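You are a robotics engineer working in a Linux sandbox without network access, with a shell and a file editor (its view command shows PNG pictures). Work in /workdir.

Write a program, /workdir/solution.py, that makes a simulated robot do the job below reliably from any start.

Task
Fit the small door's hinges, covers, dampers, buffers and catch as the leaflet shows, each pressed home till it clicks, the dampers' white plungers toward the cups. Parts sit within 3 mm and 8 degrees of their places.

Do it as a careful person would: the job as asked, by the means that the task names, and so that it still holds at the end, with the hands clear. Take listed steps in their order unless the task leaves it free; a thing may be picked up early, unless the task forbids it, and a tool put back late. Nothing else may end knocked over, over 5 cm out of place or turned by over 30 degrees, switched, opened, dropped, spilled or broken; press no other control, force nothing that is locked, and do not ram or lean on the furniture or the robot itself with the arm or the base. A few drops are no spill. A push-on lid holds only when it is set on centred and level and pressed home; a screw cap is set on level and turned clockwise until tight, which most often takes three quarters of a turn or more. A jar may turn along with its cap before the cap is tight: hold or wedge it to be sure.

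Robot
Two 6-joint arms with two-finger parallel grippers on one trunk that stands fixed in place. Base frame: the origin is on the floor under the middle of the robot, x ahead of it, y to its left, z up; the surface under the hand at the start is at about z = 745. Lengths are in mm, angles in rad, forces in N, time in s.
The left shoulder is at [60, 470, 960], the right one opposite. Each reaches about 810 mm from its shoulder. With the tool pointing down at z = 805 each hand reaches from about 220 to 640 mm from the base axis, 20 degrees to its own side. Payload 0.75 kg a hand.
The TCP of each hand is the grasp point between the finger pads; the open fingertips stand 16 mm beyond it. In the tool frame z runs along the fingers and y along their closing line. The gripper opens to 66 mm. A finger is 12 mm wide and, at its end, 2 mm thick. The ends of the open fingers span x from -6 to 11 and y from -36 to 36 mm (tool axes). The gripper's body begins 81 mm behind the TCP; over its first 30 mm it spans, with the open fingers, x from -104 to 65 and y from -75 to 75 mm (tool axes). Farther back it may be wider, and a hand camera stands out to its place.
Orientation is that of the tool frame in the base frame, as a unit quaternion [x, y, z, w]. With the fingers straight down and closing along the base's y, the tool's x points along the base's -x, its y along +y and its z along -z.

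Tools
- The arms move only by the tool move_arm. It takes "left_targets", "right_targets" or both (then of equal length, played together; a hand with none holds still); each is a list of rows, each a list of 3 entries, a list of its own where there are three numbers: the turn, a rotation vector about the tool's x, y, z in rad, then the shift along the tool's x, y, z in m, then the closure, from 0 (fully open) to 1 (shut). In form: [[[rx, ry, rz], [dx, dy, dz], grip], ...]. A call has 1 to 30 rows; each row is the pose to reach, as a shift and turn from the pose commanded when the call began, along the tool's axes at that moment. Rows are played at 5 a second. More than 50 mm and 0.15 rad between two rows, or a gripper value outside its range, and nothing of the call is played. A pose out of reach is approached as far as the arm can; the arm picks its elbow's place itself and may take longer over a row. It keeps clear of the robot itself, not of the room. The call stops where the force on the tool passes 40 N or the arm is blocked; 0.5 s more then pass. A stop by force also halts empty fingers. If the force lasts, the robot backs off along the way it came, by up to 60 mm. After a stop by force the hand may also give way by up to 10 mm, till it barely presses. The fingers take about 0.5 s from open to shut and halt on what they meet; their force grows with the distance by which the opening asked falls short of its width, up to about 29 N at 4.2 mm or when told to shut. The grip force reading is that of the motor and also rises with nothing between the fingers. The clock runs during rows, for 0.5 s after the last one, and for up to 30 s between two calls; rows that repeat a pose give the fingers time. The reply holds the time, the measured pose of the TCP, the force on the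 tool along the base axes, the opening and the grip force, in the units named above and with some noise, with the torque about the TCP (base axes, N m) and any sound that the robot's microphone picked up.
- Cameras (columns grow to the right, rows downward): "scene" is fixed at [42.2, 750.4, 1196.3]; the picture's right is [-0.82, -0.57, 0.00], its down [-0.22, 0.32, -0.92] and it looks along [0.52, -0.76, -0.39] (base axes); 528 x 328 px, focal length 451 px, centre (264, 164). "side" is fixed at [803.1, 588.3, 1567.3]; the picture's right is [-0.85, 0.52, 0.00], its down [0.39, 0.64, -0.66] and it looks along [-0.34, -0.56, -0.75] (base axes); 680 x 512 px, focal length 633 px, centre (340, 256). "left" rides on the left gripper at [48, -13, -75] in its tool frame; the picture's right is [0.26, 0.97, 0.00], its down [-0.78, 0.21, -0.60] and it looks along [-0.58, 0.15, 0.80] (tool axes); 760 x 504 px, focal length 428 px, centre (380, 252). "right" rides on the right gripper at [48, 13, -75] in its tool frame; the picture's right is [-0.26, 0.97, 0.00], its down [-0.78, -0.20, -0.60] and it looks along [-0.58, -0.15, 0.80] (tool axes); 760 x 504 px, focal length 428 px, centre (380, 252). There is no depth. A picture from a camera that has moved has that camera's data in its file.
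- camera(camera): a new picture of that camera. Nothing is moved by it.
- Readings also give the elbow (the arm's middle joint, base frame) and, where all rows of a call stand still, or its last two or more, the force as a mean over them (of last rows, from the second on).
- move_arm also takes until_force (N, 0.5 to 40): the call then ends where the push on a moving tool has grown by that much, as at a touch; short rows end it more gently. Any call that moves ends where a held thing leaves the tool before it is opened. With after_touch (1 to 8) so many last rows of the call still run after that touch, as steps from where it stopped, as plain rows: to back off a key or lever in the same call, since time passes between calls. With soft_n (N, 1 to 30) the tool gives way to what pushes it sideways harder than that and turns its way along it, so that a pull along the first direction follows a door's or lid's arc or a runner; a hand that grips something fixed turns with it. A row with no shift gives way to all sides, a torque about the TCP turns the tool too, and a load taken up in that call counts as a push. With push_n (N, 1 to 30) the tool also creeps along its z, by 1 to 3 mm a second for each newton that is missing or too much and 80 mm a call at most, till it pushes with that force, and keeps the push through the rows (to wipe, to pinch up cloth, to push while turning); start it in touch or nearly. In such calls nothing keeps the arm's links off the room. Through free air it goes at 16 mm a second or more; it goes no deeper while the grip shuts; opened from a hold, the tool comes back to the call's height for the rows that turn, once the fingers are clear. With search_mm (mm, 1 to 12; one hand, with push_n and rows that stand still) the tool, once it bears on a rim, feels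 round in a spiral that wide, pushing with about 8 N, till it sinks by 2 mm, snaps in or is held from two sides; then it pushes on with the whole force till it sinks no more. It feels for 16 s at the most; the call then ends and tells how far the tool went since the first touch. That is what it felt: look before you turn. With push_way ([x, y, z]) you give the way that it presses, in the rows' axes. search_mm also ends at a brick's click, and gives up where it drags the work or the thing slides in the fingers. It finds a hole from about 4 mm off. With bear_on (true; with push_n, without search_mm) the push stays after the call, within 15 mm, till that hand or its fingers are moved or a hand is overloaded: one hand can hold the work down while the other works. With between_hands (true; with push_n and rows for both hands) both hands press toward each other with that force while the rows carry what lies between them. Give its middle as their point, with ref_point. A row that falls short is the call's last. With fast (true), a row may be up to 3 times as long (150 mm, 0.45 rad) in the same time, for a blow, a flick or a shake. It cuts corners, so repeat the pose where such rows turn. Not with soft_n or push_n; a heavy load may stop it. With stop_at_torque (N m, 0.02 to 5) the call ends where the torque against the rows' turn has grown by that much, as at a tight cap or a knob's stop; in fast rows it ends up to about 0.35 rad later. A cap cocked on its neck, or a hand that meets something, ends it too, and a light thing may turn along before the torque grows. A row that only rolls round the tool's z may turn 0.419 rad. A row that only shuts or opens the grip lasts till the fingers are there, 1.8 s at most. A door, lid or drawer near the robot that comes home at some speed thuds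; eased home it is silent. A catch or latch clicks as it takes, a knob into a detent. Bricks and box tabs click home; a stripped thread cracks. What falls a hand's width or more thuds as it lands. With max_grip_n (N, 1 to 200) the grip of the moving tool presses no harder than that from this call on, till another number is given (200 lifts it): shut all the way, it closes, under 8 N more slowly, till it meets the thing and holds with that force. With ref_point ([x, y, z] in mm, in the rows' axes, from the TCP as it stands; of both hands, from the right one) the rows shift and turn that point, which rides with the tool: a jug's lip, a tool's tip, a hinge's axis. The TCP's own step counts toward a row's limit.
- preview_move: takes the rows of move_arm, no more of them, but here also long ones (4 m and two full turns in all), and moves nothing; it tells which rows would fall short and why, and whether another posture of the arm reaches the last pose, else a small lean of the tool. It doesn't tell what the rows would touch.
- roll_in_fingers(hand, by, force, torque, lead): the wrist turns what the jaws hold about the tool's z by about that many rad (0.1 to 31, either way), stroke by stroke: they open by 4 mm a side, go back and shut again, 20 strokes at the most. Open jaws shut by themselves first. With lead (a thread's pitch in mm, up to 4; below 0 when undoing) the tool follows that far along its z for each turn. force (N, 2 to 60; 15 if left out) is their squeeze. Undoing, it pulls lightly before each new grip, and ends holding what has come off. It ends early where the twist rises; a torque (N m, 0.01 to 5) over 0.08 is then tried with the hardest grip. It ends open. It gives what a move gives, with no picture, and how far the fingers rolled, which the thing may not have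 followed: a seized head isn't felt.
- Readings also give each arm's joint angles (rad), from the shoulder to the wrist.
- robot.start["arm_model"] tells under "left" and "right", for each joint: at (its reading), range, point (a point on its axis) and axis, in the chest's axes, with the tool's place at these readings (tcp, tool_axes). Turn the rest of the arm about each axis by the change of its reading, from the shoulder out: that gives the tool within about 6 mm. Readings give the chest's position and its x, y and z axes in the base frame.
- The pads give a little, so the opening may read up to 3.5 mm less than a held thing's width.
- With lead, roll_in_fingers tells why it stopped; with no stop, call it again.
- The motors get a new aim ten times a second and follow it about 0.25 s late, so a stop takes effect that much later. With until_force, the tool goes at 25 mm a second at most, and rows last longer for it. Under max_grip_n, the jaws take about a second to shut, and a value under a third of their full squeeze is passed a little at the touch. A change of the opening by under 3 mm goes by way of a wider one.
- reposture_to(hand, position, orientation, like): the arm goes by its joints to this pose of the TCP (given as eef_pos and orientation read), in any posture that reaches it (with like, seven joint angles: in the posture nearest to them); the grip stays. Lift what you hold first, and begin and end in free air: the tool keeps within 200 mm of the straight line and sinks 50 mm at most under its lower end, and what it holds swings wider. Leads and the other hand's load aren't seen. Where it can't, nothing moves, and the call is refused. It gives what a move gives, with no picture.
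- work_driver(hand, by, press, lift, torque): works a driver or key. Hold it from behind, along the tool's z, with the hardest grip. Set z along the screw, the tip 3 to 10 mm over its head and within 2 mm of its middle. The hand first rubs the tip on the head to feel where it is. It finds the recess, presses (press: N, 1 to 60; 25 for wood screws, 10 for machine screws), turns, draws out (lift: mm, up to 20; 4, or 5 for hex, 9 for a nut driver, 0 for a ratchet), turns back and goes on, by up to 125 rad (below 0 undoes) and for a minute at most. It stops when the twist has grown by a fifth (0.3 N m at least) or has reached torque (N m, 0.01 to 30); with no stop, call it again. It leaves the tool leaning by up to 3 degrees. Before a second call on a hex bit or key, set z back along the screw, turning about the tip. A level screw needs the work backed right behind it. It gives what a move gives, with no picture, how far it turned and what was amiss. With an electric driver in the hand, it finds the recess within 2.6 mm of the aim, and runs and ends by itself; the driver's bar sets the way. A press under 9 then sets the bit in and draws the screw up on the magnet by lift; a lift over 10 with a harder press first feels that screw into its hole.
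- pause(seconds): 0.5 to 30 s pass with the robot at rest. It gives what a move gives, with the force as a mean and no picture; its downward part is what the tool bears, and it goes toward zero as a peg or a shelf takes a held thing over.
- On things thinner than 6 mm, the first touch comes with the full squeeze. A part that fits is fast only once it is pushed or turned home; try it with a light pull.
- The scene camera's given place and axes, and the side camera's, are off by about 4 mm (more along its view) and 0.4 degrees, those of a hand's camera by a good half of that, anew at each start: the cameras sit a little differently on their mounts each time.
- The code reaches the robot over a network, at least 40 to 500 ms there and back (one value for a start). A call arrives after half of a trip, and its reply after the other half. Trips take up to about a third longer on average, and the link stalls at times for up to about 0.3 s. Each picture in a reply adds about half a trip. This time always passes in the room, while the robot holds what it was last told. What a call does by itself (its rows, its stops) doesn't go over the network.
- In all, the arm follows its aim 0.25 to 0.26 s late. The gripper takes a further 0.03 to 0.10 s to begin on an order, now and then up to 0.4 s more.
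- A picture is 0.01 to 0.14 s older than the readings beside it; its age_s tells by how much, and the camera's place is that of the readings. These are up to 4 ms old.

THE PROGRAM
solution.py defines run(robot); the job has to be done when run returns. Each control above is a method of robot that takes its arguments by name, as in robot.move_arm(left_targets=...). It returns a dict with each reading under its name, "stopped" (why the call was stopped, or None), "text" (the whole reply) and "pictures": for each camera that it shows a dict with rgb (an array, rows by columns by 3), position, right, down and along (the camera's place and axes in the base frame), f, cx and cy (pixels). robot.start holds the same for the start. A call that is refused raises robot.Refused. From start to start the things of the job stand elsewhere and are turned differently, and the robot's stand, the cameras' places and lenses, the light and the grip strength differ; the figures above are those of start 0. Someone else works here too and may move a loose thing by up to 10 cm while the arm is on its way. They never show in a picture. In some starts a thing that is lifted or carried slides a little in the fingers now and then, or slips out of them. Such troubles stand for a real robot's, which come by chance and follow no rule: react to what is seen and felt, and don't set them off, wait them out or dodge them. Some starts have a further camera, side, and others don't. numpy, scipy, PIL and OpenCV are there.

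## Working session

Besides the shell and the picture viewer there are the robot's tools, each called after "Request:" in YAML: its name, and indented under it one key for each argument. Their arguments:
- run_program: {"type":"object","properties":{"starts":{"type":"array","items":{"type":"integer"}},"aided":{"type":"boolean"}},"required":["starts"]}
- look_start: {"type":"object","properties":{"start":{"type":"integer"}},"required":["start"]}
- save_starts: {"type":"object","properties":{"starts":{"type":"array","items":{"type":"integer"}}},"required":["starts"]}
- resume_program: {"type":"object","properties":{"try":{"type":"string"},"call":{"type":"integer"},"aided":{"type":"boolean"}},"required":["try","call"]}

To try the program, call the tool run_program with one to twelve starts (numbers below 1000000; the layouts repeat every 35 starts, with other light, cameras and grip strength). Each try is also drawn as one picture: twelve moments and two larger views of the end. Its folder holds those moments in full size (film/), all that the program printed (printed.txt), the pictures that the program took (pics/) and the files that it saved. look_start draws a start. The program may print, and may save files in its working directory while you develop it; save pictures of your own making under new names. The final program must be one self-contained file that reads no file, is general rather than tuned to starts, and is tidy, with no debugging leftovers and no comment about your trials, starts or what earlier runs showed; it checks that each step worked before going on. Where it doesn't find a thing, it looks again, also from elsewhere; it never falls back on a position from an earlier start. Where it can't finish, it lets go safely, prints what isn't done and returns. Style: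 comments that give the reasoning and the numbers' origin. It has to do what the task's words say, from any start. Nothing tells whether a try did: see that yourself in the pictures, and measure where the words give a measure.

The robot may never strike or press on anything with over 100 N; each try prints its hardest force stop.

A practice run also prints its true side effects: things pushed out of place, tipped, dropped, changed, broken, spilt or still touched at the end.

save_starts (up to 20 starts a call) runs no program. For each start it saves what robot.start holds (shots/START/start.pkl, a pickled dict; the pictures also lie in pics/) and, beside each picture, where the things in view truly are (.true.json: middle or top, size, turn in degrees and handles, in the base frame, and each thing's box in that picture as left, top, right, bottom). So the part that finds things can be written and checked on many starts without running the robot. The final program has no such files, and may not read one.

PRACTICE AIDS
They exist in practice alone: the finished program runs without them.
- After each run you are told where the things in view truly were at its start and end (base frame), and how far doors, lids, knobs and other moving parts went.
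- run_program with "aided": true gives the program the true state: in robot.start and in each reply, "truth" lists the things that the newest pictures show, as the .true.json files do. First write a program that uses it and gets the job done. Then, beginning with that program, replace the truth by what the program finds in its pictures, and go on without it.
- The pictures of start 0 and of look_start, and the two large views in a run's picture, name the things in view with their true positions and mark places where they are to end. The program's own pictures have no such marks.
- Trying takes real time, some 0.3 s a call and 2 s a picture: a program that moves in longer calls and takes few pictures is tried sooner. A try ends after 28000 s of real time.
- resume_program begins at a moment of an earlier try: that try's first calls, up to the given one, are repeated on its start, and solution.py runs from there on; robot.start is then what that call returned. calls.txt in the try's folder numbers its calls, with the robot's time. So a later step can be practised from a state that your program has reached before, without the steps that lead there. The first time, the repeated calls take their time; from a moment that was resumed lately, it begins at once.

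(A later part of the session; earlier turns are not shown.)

```bash
cd /workdir; cat src/d_arm.py src/e_parts.py
```

```text
# -------------------------------------------------------------------- arms

def upright(lean=0., toward=0., roll=0.):
    """Tool pointing down, its tip leant toward this bearing, then rolled about itself (degrees)."""
    return turn(Z, toward) @ turn(Y, 180 - lean) @ turn(Z, roll)


class Arm:
    """One arm: its kinematics, what its camera has taught about them, and its moves.

    Joint angles here are geometric ones, reckoned from the tool's reading:
    bearing, upper arm from the upright, elbow bend, forearm roll, wrist bend, tool roll.
    """

    AXES = (2, 1, 1, 2, 1, 2)
    # Friction leaves each joint this far (rad) behind its command, whichever way it moves.
    DRAG = np.array([2.3, 18.7, 9., 1.8, 2.6, 1.5]) / 1000
    # N mm per rad, from pressing on the board: the shoulder gives most.
    STIFFNESS = np.array([300, 170, 400, 130, 130, 60]) * 1000.
    # The unknowns: six joint offsets, the camera's twist on its mount, the arm's twist on its stand.
    DOUBT = np.r_[np.radians([2] * 6), np.radians([.3] * 3), [2.5] * 3, np.radians([.1, .1, .6]), [9] * 3]
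    SCATTER = spread(.06, .25)       # what those unknowns leave unexplained in the camera's pose

    def __init__(self, cell, name, jig):
        self.cell, self.name, self.to_jig = cell, name, inv(jig)
        start = cell.robot.start
        model = start['arm_model'][name]
        points = np.array([model['point'][i] for i in (1, 3, 5)] + [model['tcp']])
        self.shoulder = start['chest position'] + points[0] @ np.array(start['chest axes'])
        self.links = norm(np.diff(points, axis=0))
        crank = np.radians(angle(points[1] - points[0], Z)) - model['at'][1]
        self.limits = np.delete(model['range'], 2, 0) + np.array([0, crank, -crank, 0, 0, 0])[:, None] + [.06, -.06]
        self.limits[2, 0] = .33      # nearer to stretched, the arm falls short
        self.limits[4, 0] = .22      # the wrist stays clear of its singular, straight posture
        self.side = 1 if self.shoulder[1] > 0 else -1
        self.mount = inv(self.reading()) @ View(start['pictures'][name]).pose
        self.lens = self.mount       # the camera as the fingers see it; mount is how the joints see it
        self.sightings, self.errors, self.doubt = [], np.zeros(18), np.diag(self.DOUBT ** 2)
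        self.drag, self.grip, self.command = self.DRAG.copy(), 0., self.reading()
        self.load = None             # the part in the fingers, and its pose in the tool's frame

    def reading(self):
        x, y, z, w = unit(np.array(self.cell.reply[self.name + '_orientation'], float))
        half = np.arctan2(norm(np.array([x, y, z])), w)
        return pose(rot(2 * half * unit(np.array([x, y, z]))), self.cell.reply[self.name + '_eef_pos'])

    @property
    def joints(self):
        return self.inverse(self.reading())

    @property
    def opening(self):
        return self.cell.reply[self.name + '_opening']

    def chain(self, joints):
        """The tool's pose in the base frame, and each joint's twist there."""
        R, p, twists = np.eye(3), self.shoulder, []
        for value, axis, link in zip(joints, self.AXES, (0, *self.links[:2], 0, 0, self.links[2])):
            a = R[:, axis]
            twists.append([*a, p[1] * a[2] - p[2] * a[1], p[2] * a[0] - p[0] * a[2], p[0] * a[1] - p[1] * a[0]])
            R = R @ rot(value * (Y if axis == 1 else Z))
            p = p + link * R[:, 2]
        return pose(R, p), np.array(twists).T

    def inverse(self, T):
        upper, fore, hand = self.links
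        wrist = T[:3, 3] - hand * T[:3, 2] - self.shoulder
        elbow = np.arccos(np.clip((wrist @ wrist - upper ** 2 - fore ** 2) / (2 * upper * fore), -1, 1))
        bearing = np.arctan2(wrist[1], wrist[0])
        rise = np.arctan2(norm(wrist[:2]), wrist[2]) - np.arctan2(fore * np.sin(elbow), upper + fore * np.cos(elbow))
        M = (rot(bearing * Z) @ rot((rise + elbow) * Y)).T @ T[:3, :3]
        return np.array([bearing, rise, elbow, np.arctan2(M[1, 2], M[0, 2]),
                         np.arccos(np.clip(M[2, 2], -1, 1)), np.arctan2(M[2, 1], -M[2, 0])])

    def camera(self, joints):
        """Where the camera truly is, in the jig's frame, and how that changes with the unknowns."""
        stand = twist(self.errors[12:])
        T, twists = self.chain(joints + self.errors[:6])
        T = T @ self.mount @ twist(self.errors[6:12])
        camera = stand @ self.to_jig @ T
        return camera, np.c_[adjoint(inv(T)) @ twists, np.eye(6), adjoint(inv(camera))]

    def learn(self, joints, camera, doubt):
        """Refits the unknowns to all camera poses that pictures of the jig have given."""
        self.sightings.append((joints, camera, np.linalg.inv(doubt + self.SCATTER)))
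        for _ in range(3 if len(self.sightings) < 12 else 1):
            normal, side = np.diag(self.DOUBT ** -2), -self.errors / self.DOUBT ** 2
            for joints, camera, information in self.sightings:
                expected, rates = self.camera(joints)
                error = untwist(inv(expected) @ camera)
                trust = 1 if len(self.sightings) < 6 else 1 / (1 + error @ information @ error / 30)
                normal = normal + trust * rates.T @ information @ rates
                side = side + trust * rates.T @ information @ error
            self.doubt = np.linalg.inv(normal)
            self.errors = self.errors + self.doubt @ side

    def tool(self, joints=None):
        """Where the fingers truly are, in the jig's frame."""
        return self.camera(self.joints if joints is None else joints)[0] @ inv(self.lens)

    def solve(self, tool, margin=0.):
        """The joint readings that put the fingers there, or None."""
        stand = twist(self.errors[12:]) @ self.to_jig
        joints = self.inverse(inv(stand) @ tool @ self.lens @ inv(self.mount @ twist(self.errors[6:12])))
        joints -= self.errors[:6]
        return joints if self.room(joints) > margin else None

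    def room(self, joints):
        return min((joints - self.limits[:, 0]).min(), (self.limits[:, 1] - joints).min())

    def bearing(self, point):
        """Degrees from the shoulder to a point of the jig's frame."""
        way = point - apply(self.to_jig, self.shoulder)
        return np.degrees(np.arctan2(way[1], way[0]))

    def play(self, commands, grips=None, **options):
        """Sends joint commands as rows. False if the robot ended the call early."""
        poses = [self.chain(joints)[0] for joints in commands]
        grips = grips or [self.grip] * len(poses)
        for first in range(0, len(poses), 20):      # 20 rows turn by less than half a turn
            steps = [untwist(inv(self.command) @ T) for T in poses[first:first + 20]]
            rows = [[s[:3].tolist(), (s[3:] / 1000).tolist(), float(g)] for s, g in zip(steps, grips[first:])]
            reply = self.cell.call('move_arm', **{self.name + '_targets': rows}, **options)
            self.command, self.grip = poses[first + len(rows) - 1], rows[-1][2]
            if reply['stopped']:
                self.command = self.reading()
                return False
        return True

    def between(self, first, last, stride):
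        """Joint commands after first up to last, no more than stride mm and 0.14 rad apart."""
        for n in itertools.count(1):
            commands = np.linspace(first, last, n + 1)
            poses = [self.chain(joints)[0] for joints in commands]
            steps = np.array([untwist(inv(a) @ b) for a, b in zip(poses, poses[1:])])
            if norm(steps[:, 3:]).max() < stride and norm(steps[:, :3]).max() < .14:
                return list(commands[1:])

    def follow(self, path, stride=45., grip=None):
        """Moves through free air along joint waypoints, leading each joint by its friction.

        At the end the lead is taken back, which stops the joints from creeping on,
        and the command is taken to be where the arm came to rest.
        """
        self.grip = self.grip if grip is None else grip
        joints, commands = self.joints, [self.inverse(self.command)]
        for waypoint in path:
            lead = self.drag * np.clip((waypoint - joints) / .0006, -1, 1)
            if norm((inv(self.chain(joints)[0]) @ self.chain(waypoint)[0])[:3, 3]) > 20:
                commands += self.between(commands[-1], joints + lead + (waypoint - joints) * .08, 45.)
            commands += self.between(commands[-1], waypoint + lead, max(stride, 25.))
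            joints = waypoint
        done = self.play(commands[1:] + [commands[-1]] * 2 + [joints])
        self.command = self.reading()
        return done

    def set_grip(self, opening, rows=1, **options):
        """Sets the fingers to this opening (0: squeeze), with the arm's command as it is."""
        self.grip = float(np.clip(1 - opening / 66, 0, 1))
        return self.play([self.inverse(self.command)] * rows, **options)

    def look(self, picture=None, hiding=()):
        """A picture from this hand, located on the jig. Take it right after a move."""
        view = View(picture or self.cell.robot.camera(camera=self.name)['pictures'][self.name])
        view.pose, rates = self.camera(self.joints)
        view.doubt = rates @ self.doubt @ rates.T + self.SCATTER
        view.paint(view.free, finger_shape(self.opening), inv(self.lens), 0, 7)
        outside = view.free.copy()
        for shape, T in hiding:
            view.paint(view.free, shape, inv(view.pose) @ T, 0, 4)
        matched, share, camera, information = view.locate()
        view.free, view.located = outside, matched > 25 and share > .5
        if view.located:
            # The fit leant on the prior: what the picture says by itself is worked back out of it.
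            prior = np.linalg.inv(view.doubt)
            doubt = np.linalg.inv(information + prior / 100)
            alone = view.pose @ twist(doubt @ (information + prior) @ untwist(inv(view.pose) @ camera))
            if matched > 60:
                self.learn(self.joints, alone, doubt)
            view.pose, view.doubt = camera, np.linalg.inv(information + prior)
        self.cell.note('look', self, view, matched, share)
        return view

    def find_fingers(self, picture):
        """Fits the camera's place on the hand to the open fingers in a picture."""
        view, shape = View(picture), finger_shape(self.opening)
        fits = [view.settle(shape, shift(offset) @ self.lens, self.mount, spread(.25, 2.5), (15, 15, 10, 6, 4, 2, 2))
                for offset in np.r_[box(-2, 2, -2, 2, -2, 2), np.zeros((1, 3))]]
        self.lens = max(fits, key=lambda fit: fit[0])[2]

    def sighting(self, R, target, distance, row):
        """The tool's pose, turned as R, whose camera has the target this far off, in that row of its picture."""
        line = self.lens[:3, :3] @ unit(np.array([0, row - 252, 428.]))
        return pose(R, target - R @ (self.lens[:3, 3] + distance * line))


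# ----------------------------------------------------------- finding parts

class Fit:
    """A part's pose fitted to the edges in several views at once."""

    def __init__(self, kind, first, views, reaches, prior=None):
        """reaches are in mm; prior is a pose and the covariance of a twist in that pose's frame."""
        expected, doubt = prior or (first, None)
        about = adjoint(shift(-kind.middle))
        if doubt is None:
            information = about.T @ np.linalg.inv(spread([20, 20, 1 if kind.axial else 20], kind.radius / 2)) @ about
        else:
            information = np.linalg.inv(doubt)
        self.kind, self.pose = kind, first
        slack = [np.zeros(6) for _ in views]      # each camera may give a little, as far as it is in doubt
        for reach in reaches:
            normal = information.copy()
            side = information @ untwist(inv(self.pose) @ expected) * (doubt is not None)
            self.matched, self.total, kept = np.zeros(len(views)), np.zeros(len(views)), []
            for i, view in enumerate(views):
                T = twist(slack[i]) @ inv(view.pose) @ self.pose
                pixels = np.clip(reach * view.focal / max(apply(T, kind.middle)[2], 50), 2, 16)
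                rows, offset, weight, self.total[i] = view.measure(
                    kind.shape, T, pixels, view.blockers if reach < 1.5 else ())
                self.matched[i] = weight @ np.exp(-.5 * offset ** 2)
                weighted = rows.T * (.7 * weight * robust(offset, max(.6 * pixels, 1.2)))
                stiff, A = np.linalg.inv(view.doubt), adjoint(T)
                own = weighted @ rows
                give = np.linalg.inv(own + stiff)
                pull = weighted @ offset - stiff @ slack[i]
                normal += A.T @ (own - own @ give @ own) @ A
                side = side + A.T @ (weighted @ offset - own @ give @ pull)
                kept.append((give, pull, own @ A))
            step = np.linalg.solve(normal, side)
            slack = [s + give @ (pull - coupling @ step) for s, (give, pull, coupling) in zip(slack, kept)]
            self.pose = self.pose @ twist(step)
        self.doubt = np.linalg.inv(normal)
        self.share = self.matched.sum() / max(self.total.sum(), 1)
        self.merit = self.matched.sum() - .3 * self.total.sum()

    @property
    def middle(self):
        return apply(self.pose, self.kind.middle)


def edge_channels(view, point, cells, mm):
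    """Eight maps round a point, one per direction of edge, in cells of mm; the jig's own edges count little."""
    image, scale = view.crop(view.image, point, 4 * cells, mm / 4)
    gx, gy = (cv2.Scharr(image, -1, *d) / 32 / min(scale, 1) for d in ((1, 0), (0, 1)))
    gx, gy = (2 * g - g.mean(2, keepdims=True) for g in (gx, gy))      # a change of hue counts double
    xx, yy, xy = (gx * gx).mean(2), (gy * gy).mean(2), (gx * gy).mean(2)
    strength, way = np.hypot(xx - yy, 2 * xy), np.arctan2(2 * xy, xx - yy) / 2
    free = view.crop(cv2.erode(view.free, np.ones((5, 5))), point, 4 * cells, mm / 4)[0]
    lines = view.crop(view.backdrop()[1].astype('f4'), point, 4 * cells, mm / 4)[0]
    strength = strength / (strength + 12) * free * (1 - .75 * lines)
    maps = [(strength * np.cos(way - k * np.pi / 8) ** 12).reshape(cells, 4, cells, 4).max((1, 3)) for k in range(8)]
    maps = np.array([cv2.GaussianBlur(m.astype('f4'), (0, 0), .7) for m in maps])
    return maps - .6 * maps.mean(0)


def search(kind, views, point, span, tries=10):
    """The best pose of a part of this kind whose middle is within span mm of the point, or None.

    Outlines of the part in every attitude are slid over each view; the places
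    on which the views agree are fitted properly and compared.
    """
    views = [v for v in views if v.usable(v.project(point))]
    if len(views) < 2:
        return None
    mm = kind.radius / 14
    reach = int(span / mm) + 2
    cells, wide = 2 * (reach + 19) + 1, 2 * reach + 1
    steps = np.arange(2 - reach, reach - 1) * mm
    offsets = np.array(list(itertools.product(steps, steps, steps)))
    offsets = offsets[(norm(offsets) <= span + mm) & (np.abs(point[2] + offsets[:, 2] - 2) < 32)]
    scores, places = [], []
    for view in views:
        seen, R = apply(inv(view.pose), point), view.pose[:3, :3].T

        def cell(offset):
            return (view.pixels(seen + offset) - view.pixels(seen)) * seen[2] / view.focal / mm

        points, tangents = kind.outlines(unit(view.pose[:3, 3] - point) @ kind.turns)
        turned = (R @ kind.turns).transpose(0, 2, 1)
        at = cell(points @ turned)
        along = cell((points + .1 * tangents) @ turned) - at
        way = np.round(np.arctan2(along[..., 0], -along[..., 1]) * 8 / np.pi).astype(int) % 8
        at = np.clip(np.round(at), -19, 19).astype(int) + 19
        windows = np.lib.stride_tricks.sliding_window_view(edge_channels(view, point, cells, mm), (wide, wide), (1, 2))
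        windows = np.ascontiguousarray(windows * 400).astype('i2')
        scores.append(sum(windows[way[:, k], at[:, k, 1], at[:, k, 0]] for k in range(64)).reshape(len(at), -1))
        place = np.clip(np.round(cell(offsets @ R.T)), -reach, reach).astype(int) + reach
        places.append(place[:, 1] * wide + place[:, 0])
    likely = np.argsort(-sum(s.max(1).astype(int) for s in scores))[:500]
    joint = sum(s[likely][:, place].astype('f4') for s, place in zip(scores, places))
    guesses = []
    for i in np.argsort(-joint.max(1)):
        R, middle = kind.turns[likely[i]], point + offsets[joint[i].argmax()]
        guess = pose(R, middle - R @ kind.middle)
        if -3 * mm < jig_distance(apply(guess, kind.corners)).min() < 3 * mm + 6 and \
                not any(alike(kind, guess, other, 2.5 * mm, 22) for other in guesses):
            guesses.append(guess)
        if len(guesses) == tries:
            break
    fits = sorted((Fit(kind, g, views, mm * np.array([2, 2, 1.3, .8, .5, .3])) for g in guesses), key=lambda f: -f.merit)
    fits = [Fit(kind, f.pose, views, (1.4, 1.4, 1, .8, .5)) for f in fits[:3]]
    return max(fits, key=lambda f: f.merit, default=None)


def apart(kind, a, b):
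    """How far apart two poses of a part are, in mm and degrees, its symmetry allowed for."""
    if kind.axial:
        degrees = angle(a[:3, 2], b[:3, 2])
    else:
        degrees = min(np.degrees(norm(rotvec(a[:3, :3].T @ b[:3, :3] @ turn(Z, yaw))))
                      for yaw in ((0, 180) if kind is COVER else (0,)))
    return norm(apply(a, kind.middle) - apply(b, kind.middle)), degrees


def alike(kind, a, b, mm, degrees):
    return all(np.less(apart(kind, a, b), (mm, degrees)))
```

```bash
cd /workdir; cat dev/lib.py dev/exp1.py dev/ts.py
```

```text
import glob,sys
_src=''.join(open(f).read() for f in sorted(glob.glob('/workdir/src/[a-y]_*.py')))
import linecache; linecache.cache['SOL']=(len(_src),None,_src.splitlines(True),'SOL')
exec(compile(_src,'SOL','exec'))
np.set_printoptions(precision=2,suppress=True,linewidth=170)
import pickle,json,time,os
sys.path.insert(0,'/workdir'); from mont import mont
def start(s): return pickle.load(open(f'/workdir/shots/{s%35}/start.pkl','rb'))
def truth(s):
    th={}
    for f in glob.glob(f'/workdir/shots/{s%35}/pics/*.true.json'):
        for t in json.load(open(f))['things']: th[(t['name'],tuple(t['centre']))]=t
    return list(th.values())
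def door(s):
    c=np.mean([t['centre'] for t in truth(s) if t['name']=='cup cover'],0); return np.array([c[0]-17,c[1],776.])
def draw(v,items,sc=1,col=(255,0,0),blockers=()):
    im=cv2.resize(v.rgb,None,fx=sc,fy=sc,interpolation=cv2.INTER_CUBIC)
    for shape,T in items:
        for p in (v.samples(shape,T,blockers)[1]+.5)*sc-.5: cv2.circle(im,tuple(int(a) for a in p*16),10 if sc<2 else 14,col,-1,cv2.LINE_AA,4)
    return im[...,::-1].copy()
def save(name,ims,cols,sc=1): cv2.imwrite(f'/workdir/v/{name}.png',mont(ims,cols,sc))
def rundir(r): return glob.glob("/workdir/runs/%03d_start%s"%(tuple(r) if isinstance(r,tuple) else (r,"*")))[0]
def views(r,sel=None):
    V=[]
    for d in pickle.load(open(rundir(r)+'/views.pkl','rb')):
        if sel is not None and not (sel(d) if callable(sel) else d['n'] in sel): continue
        v=View(dict(rgb=cv2.imread(rundir(r)+f"/v{d['n']:03d}.png")[...,::-1].copy(),f=d['f'],cx=380,cy=252,along=Z,right=X,position=Z))
        v.pose,v.doubt,v.d,v.located=d['pose'],d['doubt'],d,d['located']; v.paint(v.free,finger_shape(d['opening']),inv(d['lens']),0,7); V.append(v)
    return V
def overlay(v):
    im=draw(v,[(JIG,inv(v.pose))]); im[v.free==0]//=2; im[v.free==0,1]+=60; cv2.putText(im,f"{v.d['n']} {v.d['label']}",(4,22),0,.8,(0,0,255),2); return im
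RUNS=[(8,s) for s in(1,2,3,4,6,9,11,17,20,23,25,28)]+[(7,5)]
def crop(v,p,r,size=160,items=(),blockers=()):
    Q=apply(inv(v.pose),np.array(p,float)); c=v.pixels(Q); sc=size/2/(r*v.focal/Q[2]); M=np.array([[sc,0,size/2-sc*c[0]],[0,sc,size/2-sc*c[1]]])
    im=cv2.warpAffine(v.rgb[...,::-1],M,(size,size),flags=cv2.INTER_CUBIC)
    for sh,T in items:
        for q in v.samples(sh,T,blockers)[1]: cv2.circle(im,tuple(int(a*16) for a in M@np.r_[q,1]),10,(0,0,255),-1,cv2.LINE_AA,4)
    return im
def closeups(kind):
    for r in RUNS:
        V=views(r,lambda d:d['label'].startswith(kind))
        for i in range(0,len(V),3):
            a=V[i].d['label'].split(); yield r,V[i:i+3],np.array(a[1:4],float),float(a[4]),float(a[5])
from lib import *
class Cell:
    def __init__(s,robot):
        s.robot=robot; s.reply=robot.start; s.n=0; s.L=[]; s.label=''
        jig=find_jig(robot.start['pictures']); s.jig=jig
        s.arms={h:Arm(s,h,jig) for h in HANDS}
        for h,a in s.arms.items(): a.find_fingers(robot.start['pictures'][h]); a.look(robot.start['pictures'][h])
    def call(s,name,**kw):
        s.reply=getattr(s.robot,name)(**kw); r=s.reply
        extra=[l for l in r['text'].split('\n') if not l.startswith(('left','right','time_s','chest','stops so far'))]
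        if extra or r['stopped']: print('   >>',r['stopped'],extra)
        return s.reply
    def note(s,what,arm,view,matched,share):
        e=untwist(inv(arm.camera(arm.joints)[0])@view.pose)
        print('look',s.n,s.label,arm.name,int(matched),round(share,2),'res',np.degrees(e[:3]),e[3:])
        cv2.imwrite(f'v{s.n:03d}.png',view.rgb[...,::-1])
        s.L.append(dict(n=s.n,h=arm.name,label=s.label,pose=view.pose,doubt=view.doubt,f=view.focal,opening=arm.opening,lens=arm.lens,joints=arm.joints,located=view.located,matched=matched,share=share)); s.n+=1
        pickle.dump(s.L,open('views.pkl','wb'))
def which(robot):
    p=robot.start['left_eef_pos']+robot.start['right_eef_pos']
    return int(np.argmin([np.abs(np.array(start(s)['left_eef_pos']+start(s)['right_eef_pos'])-p).sum() for s in range(35)]))
def lookat(a,target,roll,dist,row,leans=(0,10,20,30,40,50)):
    for lean in leans:
        T=a.sighting(upright(lean,a.bearing(target),roll),target,dist,row); q=a.solve(T,.03)
        if q is not None:
            a.follow([q]); e=untwist(inv(T)@a.tool()); return a.look()
    print('no reach',target,roll)
def run(robot):
    sys.stdout=open('log.txt','w',1)
    c=Cell(robot); s=which(robot); D=door(s); print('layout',s)
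    for h,a in c.arms.items():
        other=c.arms['left' if h=='right' else 'right']
        other.follow([other.solve(pose(upright(0,0),[-230,other.side*330,230]))])
        V=[]; c.label='survey'
        for x,y,roll in ((-120,80,30),(-120,200,30),(-60,300,30),(-40,360,0),(-60,400,-30),(-160,240,-30)):
            V.append(lookat(a,np.array([x,a.side*y,-25.]),-a.side*roll,360,215,(-20,-10,0,10,20,30)))
        l=a.lens; a.find_fingers(dict(robot.start['pictures'][h],rgb=np.mean([v.rgb for v in V if v],0))); print('lens',untwist(inv(l)@a.lens),untwist(inv(a.mount)@a.lens),a.errors[6:12])
        for t in sorted(truth(s),key=lambda t:t['centre'][0]):
            p=np.array(t['centre'])-D
            if t['name'] in('press-in hinge','hinge damper','door buffer','magnet catch') and (p[1]>0)==(a.side>0):
                c.label=f"{t['name'].split()[-1]} {p[0]:.0f} {p[1]:.0f} {p[2]:.0f} {t['tilt']} {t['yaw']}"
                rolls=(-70,0,70) if a.joints[5]<0 else (70,0,-70)
                if p[0]>60: rolls=[r*.7 for r in rolls]
                for roll in rolls: lookat(a,p,roll,190,170,(0,10,20,30,40,50) if p[0]<40 else (20,30,40,50))
        print('errors',np.degrees(a.errors[:6]),a.errors[6:12],a.errors[12:])
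from lib import *
KINDS=dict(hinge=HINGE,damper=DAMPER,buffer=BUFFER,catch=CATCH); rng=np.random.default_rng(0)
for name in sys.argv[1:]:
    K=KINDS[name]; ims=[]; out=[]
    for r,V,p,tilt,yaw in closeups(name):
        span=.5*K.radius+3; t=time.time(); f=search(K,V,p+rng.normal(size=3)*span*.25,span)
        if f is None: print(r,'none'); continue
        e=f.middle-p; dt=angle(f.pose[:3,2],Z)-tilt; out.append((r,p,f.pose,f.share))
        print(r[1],name,'e',e.round(1),'tilt',tilt,round(dt,1),'share',round(f.share,2),f.matched.round(),'gap',round(jig_distance(apply(f.pose,K.corners)).min(),1),'t',round(time.time()-t,1),'BAD'*bool(norm(e)>2.5 or abs(dt)>5))
        ims+=[crop(v,f.middle,K.radius*1.15,200,[(K.shape,inv(v.pose)@f.pose)]) for v in V]
    pickle.dump((out,ims),open(f'../v/fit_{name}.pkl','wb'))
```

View /workdir/start0/pics/000_side.png

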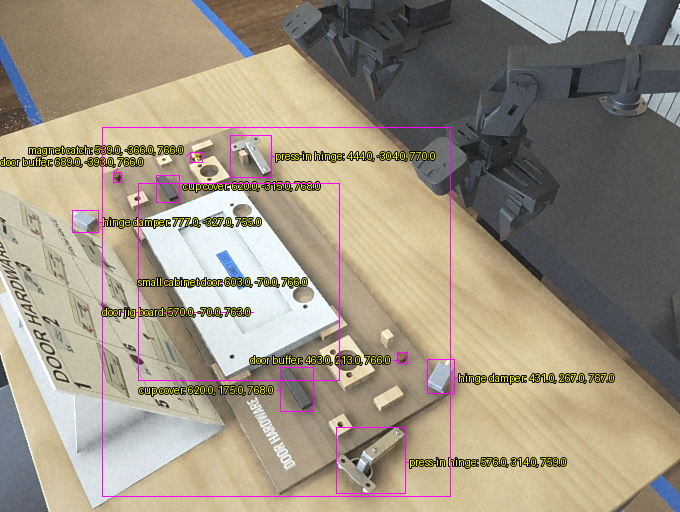

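```bash
cd /workdir; cat summ.txt | cut -c1-330 | head -80; cat mont.py
```

```text
== 0 ['scene', 'right', 'left', 'side'] [358.5, 216.4, 1012.3] [346.2, -74.6, 1034.6] [-0.0, -0.1, 960.1] [60.0, 470.0, 0.0] [451, 428, 428, 633]
    cup cover [620.0, -315.0, 768.0] [68.0, 17.0, 7.0] -90.0 0 [764.0, 771.0] 
    cup cover [620.0, 175.0, 768.0] [68.0, 17.0, 7.0] -90.0 0 [764.0, 771.0] 
    door buffer [463.0, 213.0, 766.0] [14.0, 13.0, 18.0] -119.0 0 [757.0, 774.0] 
    door buffer [689.0, -393.0, 766.0] [14.0, 13.0, 18.0] 123.0 0 [757.0, 774.0] 
    door jig board [570.0, -70.0, 763.0] [720.0, 280.0, 37.0] -90.0 0 [745.0, 782.0] 
    hinge damper [431.0, 267.0, 767.0] [24.0, 52.0, 21.0] 117.0 0 [757.0, 778.0] 
    hinge damper [777.0, -327.0, 755.0] [24.0, 52.0, 21.0] -155.0 0 [745.0, 766.0] 
    magnet catch [539.0, -366.0, 766.0] [21.0, 20.0, 19.0] -172.0 61 [749.0, 782.0] 
    press-in hinge [444.0, -304.0, 770.0] [62.0, 96.0, 40.0] -179.0 21 [735.0, 806.0] 
    press-in hinge [576.0, 314.0, 759.0] [62.0, 96.0, 40.0] -77.0 21 [723.0, 794.0] 
    small cabinet door [603.0, -70.0, 766.0] [360.0, 190.0, 19.0] -90.0 0 [757.0, 776.0] 
== 1 ['scene', 'right', 'left', 'side'] [298.1, 191.9, 1089.2] [283.8, -59.9, 1053.9] [-0.0, -0.0, 960.1] [60.0, 470.0, 0.0] [451, 428, 428, 537]
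    cup cover [570.0, -265.0, 768.0] [68.0, 17.0, 7.0] -90.0 0 [764.0, 771.0] 
    cup cover [570.0, 225.0, 768.0] [68.0, 17.0, 7.0] -90.0 0 [764.0, 771.0] 
    door buffer [498.0, 327.0, 766.0] [14.0, 13.0, 18.0] 148.0 0 [757.0, 774.0] 
    door buffer [640.0, -353.0, 766.0] [14.0, 13.0, 18.0] 151.0 0 [757.0, 774.0] 
    door jig board [520.0, -20.0, 763.0] [720.0, 280.0, 37.0] -90.0 0 [745.0, 782.0] 
    hinge damper [369.0, 28.0, 767.0] [24.0, 52.0, 21.0] -87.0 53 [740.0, 794.0] 
    hinge damper [627.0, -295.0, 770.0] [24.0, 52.0, 21.0] -33.0 8 [756.0, 784.0] 
    magnet catch [444.0, -395.0, 754.0] [21.0, 20.0, 19.0] 14.0 61 [737.0, 770.0] 
    press-in hinge [378.0, -253.0, 767.0] [62.0, 96.0, 40.0] -161.0 31 [725.0, 808.0] 
    press-in hinge [572.0, 416.0, 759.0] [62.0, 96.0, 40.0] -163.0 21 [723.0, 794.0] 
    small cabinet door [553.0, -20.0, 766.0] [360.0, 190.0, 19.0] -90.0 0 [757.0, 776.0] 
== 2 ['scene', 'right', 'left', 'side'] [422.4, 274.9, 1007.3] [339.3, -103.3, 1034.0] [-0.2, -0.1, 960.0] [60.0, 470.0, 0.0] [451, 428, 428, 650]
    cup cover [570.0, -315.0, 768.0] [68.0, 17.0, 7.0] -90.0 0 [764.0, 771.0] 
    cup cover [570.0, 175.0, 768.0] [68.0, 17.0, 7.0] -90.0 0 [764.0, 771.0] 
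    door buffer [427.0, -461.0, 754.0] [14.0, 13.0, 18.0] 125.0 0 [745.0, 763.0] 
    door buffer [533.0, 156.0, 764.0] [14.0, 13.0, 18.0] 88.0 90 [754.0, 773.0] 
    door jig board [520.0, -70.0, 763.0] [720.0, 280.0, 37.0] -90.0 0 [745.0, 782.0] 
    hinge damper [389.0, 216.0, 767.0] [24.0, 52.0, 21.0] -46.0 0 [757.0, 778.0] 
    hinge damper [512.0, -470.0, 755.0] [24.0, 52.0, 21.0] -51.0 0 [745.0, 766.0] 
    magnet catch [367.0, -289.0, 754.0] [21.0, 20.0, 19.0] 105.0 0 [745.0, 764.0] 
    press-in hinge [348.0, 126.0, 763.0] [62.0, 96.0, 40.0] -70.0 27 [720.0, 806.0] 
    press-in hinge [361.0, -25.0, 759.0] [62.0, 96.0, 40.0] -178.0 21 [721.0, 797.0] 
    small cabinet door [553.0, -70.0, 766.0] [360.0, 190.0, 19.0] -90.0 0 [757.0, 776.0] 
== 3 ['scene', 'right', 'left', 'side'] [310.4, 170.2, 1078.4] [344.4, -80.2, 1018.3] [-0.1, -0.0, 960.1] [60.0, 470.0, 0.0] [431, 428, 428, 703]
    cup cover [570.0, -265.0, 768.0] [68.0, 17.0, 7.0] -90.0 0 [764.0, 771.0] 
    cup cover [570.0, 225.0, 768.0] [68.0, 17.0, 7.0] -90.0 0 [764.0, 771.0] 
    door buffer [351.0, 304.0, 754.0] [14.0, 13.0, 18.0] -141.0 180 [745.0, 763.0] 
    door buffer [429.0, -198.0, 766.0] [14.0, 13.0, 18.0] -110.0 0 [757.0, 774.0] 
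    door jig board [520.0, -20.0, 763.0] [720.0, 280.0, 37.0] -90.0 0 [745.0, 782.0] 
    hinge damper [390.0, -361.0, 767.0] [24.0, 52.0, 21.0] -116.0 0 [757.0, 778.0] 
    hinge damper [508.0, 226.0, 772.0] [24.0, 52.0, 21.0] -173.0 0 [762.0, 783.0] 
    magnet catch [406.0, -413.0, 754.0] [21.0, 20.0, 19.0] -155.0 0 [745.0, 764.0] 
    press-in hinge [378.0, 165.0, 767.0] [62.0, 96.0, 40.0] -121.0 31 [725.0, 808.0] 
    press-in hinge [395.0, -113.0, 770.0] [62.0, 96.0, 40.0] 40.0 21 [735.0, 806.0] 
    small cabinet door [553.0, -20.0, 766.0] [360.0, 190.0, 19.0] -90.0 0 [757.0, 776.0] 
== 4 ['scene', 'right', 'left', 'side'] [345.6, 235.6, 1044.9] [281.7, -69.3, 1055.0] [-0.2, -0.1, 959.8] [60.0, 470.0, 0.0] [445, 428, 428, 582]
    cup cover [570.0, -315.0, 768.0] [68.0, 17.0, 7.0] -90.0 0 [764.0, 771.0] 
    cup cover [570.0, 175.0, 768.0] [68.0, 17.0, 7.0] -90.0 0 [764.0, 771.0] 
    door buffer [415.0, -180.0, 766.0] [14.0, 13.0, 18.0] -140.0 0 [757.0, 774.0] 
    door buffer [531.0, 316.0, 754.0] [14.0, 13.0, 18.0] -84.0 0 [745.0, 763.0] 
    door jig board [520.0, -70.0, 763.0] [720.0, 280.0, 37.0] -90.0 0 [745.0, 782.0] 
    hinge damper [418.0, 250.0, 767.0] [24.0, 52.0, 21.0] -17.0 0 [757.0, 778.0] 
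    hinge damper [487.0, -448.0, 755.0] [24.0, 52.0, 21.0] 95.0 0 [745.0, 766.0] 
    magnet catch [709.0, -301.0, 754.0] [21.0, 20.0, 19.0] -102.0 180 [745.0, 764.0] 
    press-in hinge [386.0, -82.0, 767.0] [62.0, 96.0, 40.0] -36.0 31 [724.0, 809.0] 
    press-in hinge [388.0, -355.0, 762.0] [62.0, 96.0, 40.0] 94.0 10 [734.0, 790.0] 
    small cabinet door [553.0, -70.0, 766.0] [360.0, 190.0, 19.0] -90.0 0 [757.0, 776.0] 
== 5 ['scene', 'right', 'left', 'side'] [363.0, 208.2, 1019.7] [326.0, -137.6, 1053.2] [-0.1, 0.1, 960.1] [60.0, 470.0, 0.0] [451, 428, 428, 688]
    cup cover [570.0, -365.0, 768.0] [68.0, 17.0, 7.0] -90.0 0 [764.0, 771.0] 
    cup cover [570.0, 125.0, 768.0] [68.0, 17.0, 7.0] -90.0 0 [764.0, 771.0] 
    door buffer [396.0, -81.0, 766.0] [14.0, 13.0, 18.0] 160.0 0 [757.0, 774.0] 
    door buffer [597.0, -350.0, 764.0] [14.0, 13.0, 18.0] -89.0 90 [755.0, 773.0] 
    door jig board [520.0, -120.0, 763.0] [720.0, 280.0, 37.0] -90.0 0 [745.0, 782.0] 
    hinge damper [548.0, 268.0, 755.0] [24.0, 52.0, 21.0] 21.0 180 [745.0, 766.0] 
    hinge damper [677.0, -428.0, 755.0] [24.0, 52.0, 21.0] 7.0 0 [745.0, 766.0] 
    magnet catch [385.0, -305.0, 766.0] [21.0, 20.0, 19.0] 99.0 0 [757.0, 776.0] 
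    press-in hinge [363.0, -155.0, 763.0] [62.0, 96.0, 40.0] -158.0 53 [714.0, 812.0] 
    press-in hinge [603.0, 230.0, 770.0] [62.0, 96.0, 40.0] 74.0 21 [735.0, 806.0] 
    small cabinet door [553.0, -120.0, 766.0] [360.0, 190.0, 19.0] -90.0 0 [757.0, 776.0] 
== 6 ['scene', 'right', 'left', 'side'] [314.3, 163.8, 1092.1] [266.4, -115.1, 1080.0] [-0.2, 0.1, 960.3] [60.0, 470.0, 0.0] [442, 428, 428, 703]
    cup cover [570.0, -315.0, 768.0] [68.0, 17.0, 7.0] -90.0 0 [764.0, 771.0] 
    cup cover [570.0, 175.0, 768.0] [68.0, 17.0, 7.0] -90.0 0 [764.0, 771.0] 
    door buffer [387.0, 133.0, 766.0] [14.0, 13.0, 18.0] 80.0 0 [757.0, 774.0] 
    door buffer [443.0, -319.0, 766.0] [14.0, 13.0, 18.0] -5.0 0 [757.0, 774.0] 
    door jig board [520.0, -70.0, 763.0] [720.0, 280.0, 37.0] -90.0 0 [745.0, 782.0] 
    hinge damper [365.0, 178.0, 757.0] [24.0, 52.0, 21.0] 176.0 90 [745.0, 769.0] 
    hinge damper [505.0, -455.0, 756.0] [24.0, 52.0, 21.0] 158.0 8 [743.0, 770.0] 
import sys,cv2,numpy as np
def mont(ims,cols,scale=1.0):
    ims=[cv2.resize(i,None,fx=scale,fy=scale,interpolation=cv2.INTER_AREA if scale<1 else cv2.INTER_CUBIC) for i in ims]
    h=max(i.shape[0] for i in ims); w=max(i.shape[1] for i in ims)
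    rows=(len(ims)+cols-1)//cols
    M=np.zeros((rows*h,cols*w,3),np.uint8)
    for k,i in enumerate(ims):
        M[k//cols*h:k//cols*h+i.shape[0],k%cols*w:k%cols*w+i.shape[1]]=i
    return M
if __name__=='__main__':
    out,cols,scale=sys.argv[1],int(sys.argv[2]),float(sys.argv[3])
    ims=[]
    for f in sys.argv[4:]:
        i=cv2.imread(f); cv2.putText(i,f[-32:],(4,14),0,0.5,(0,0,255),1); ims.append(i)
    cv2.imwrite(out,mont(ims,cols,scale))
```

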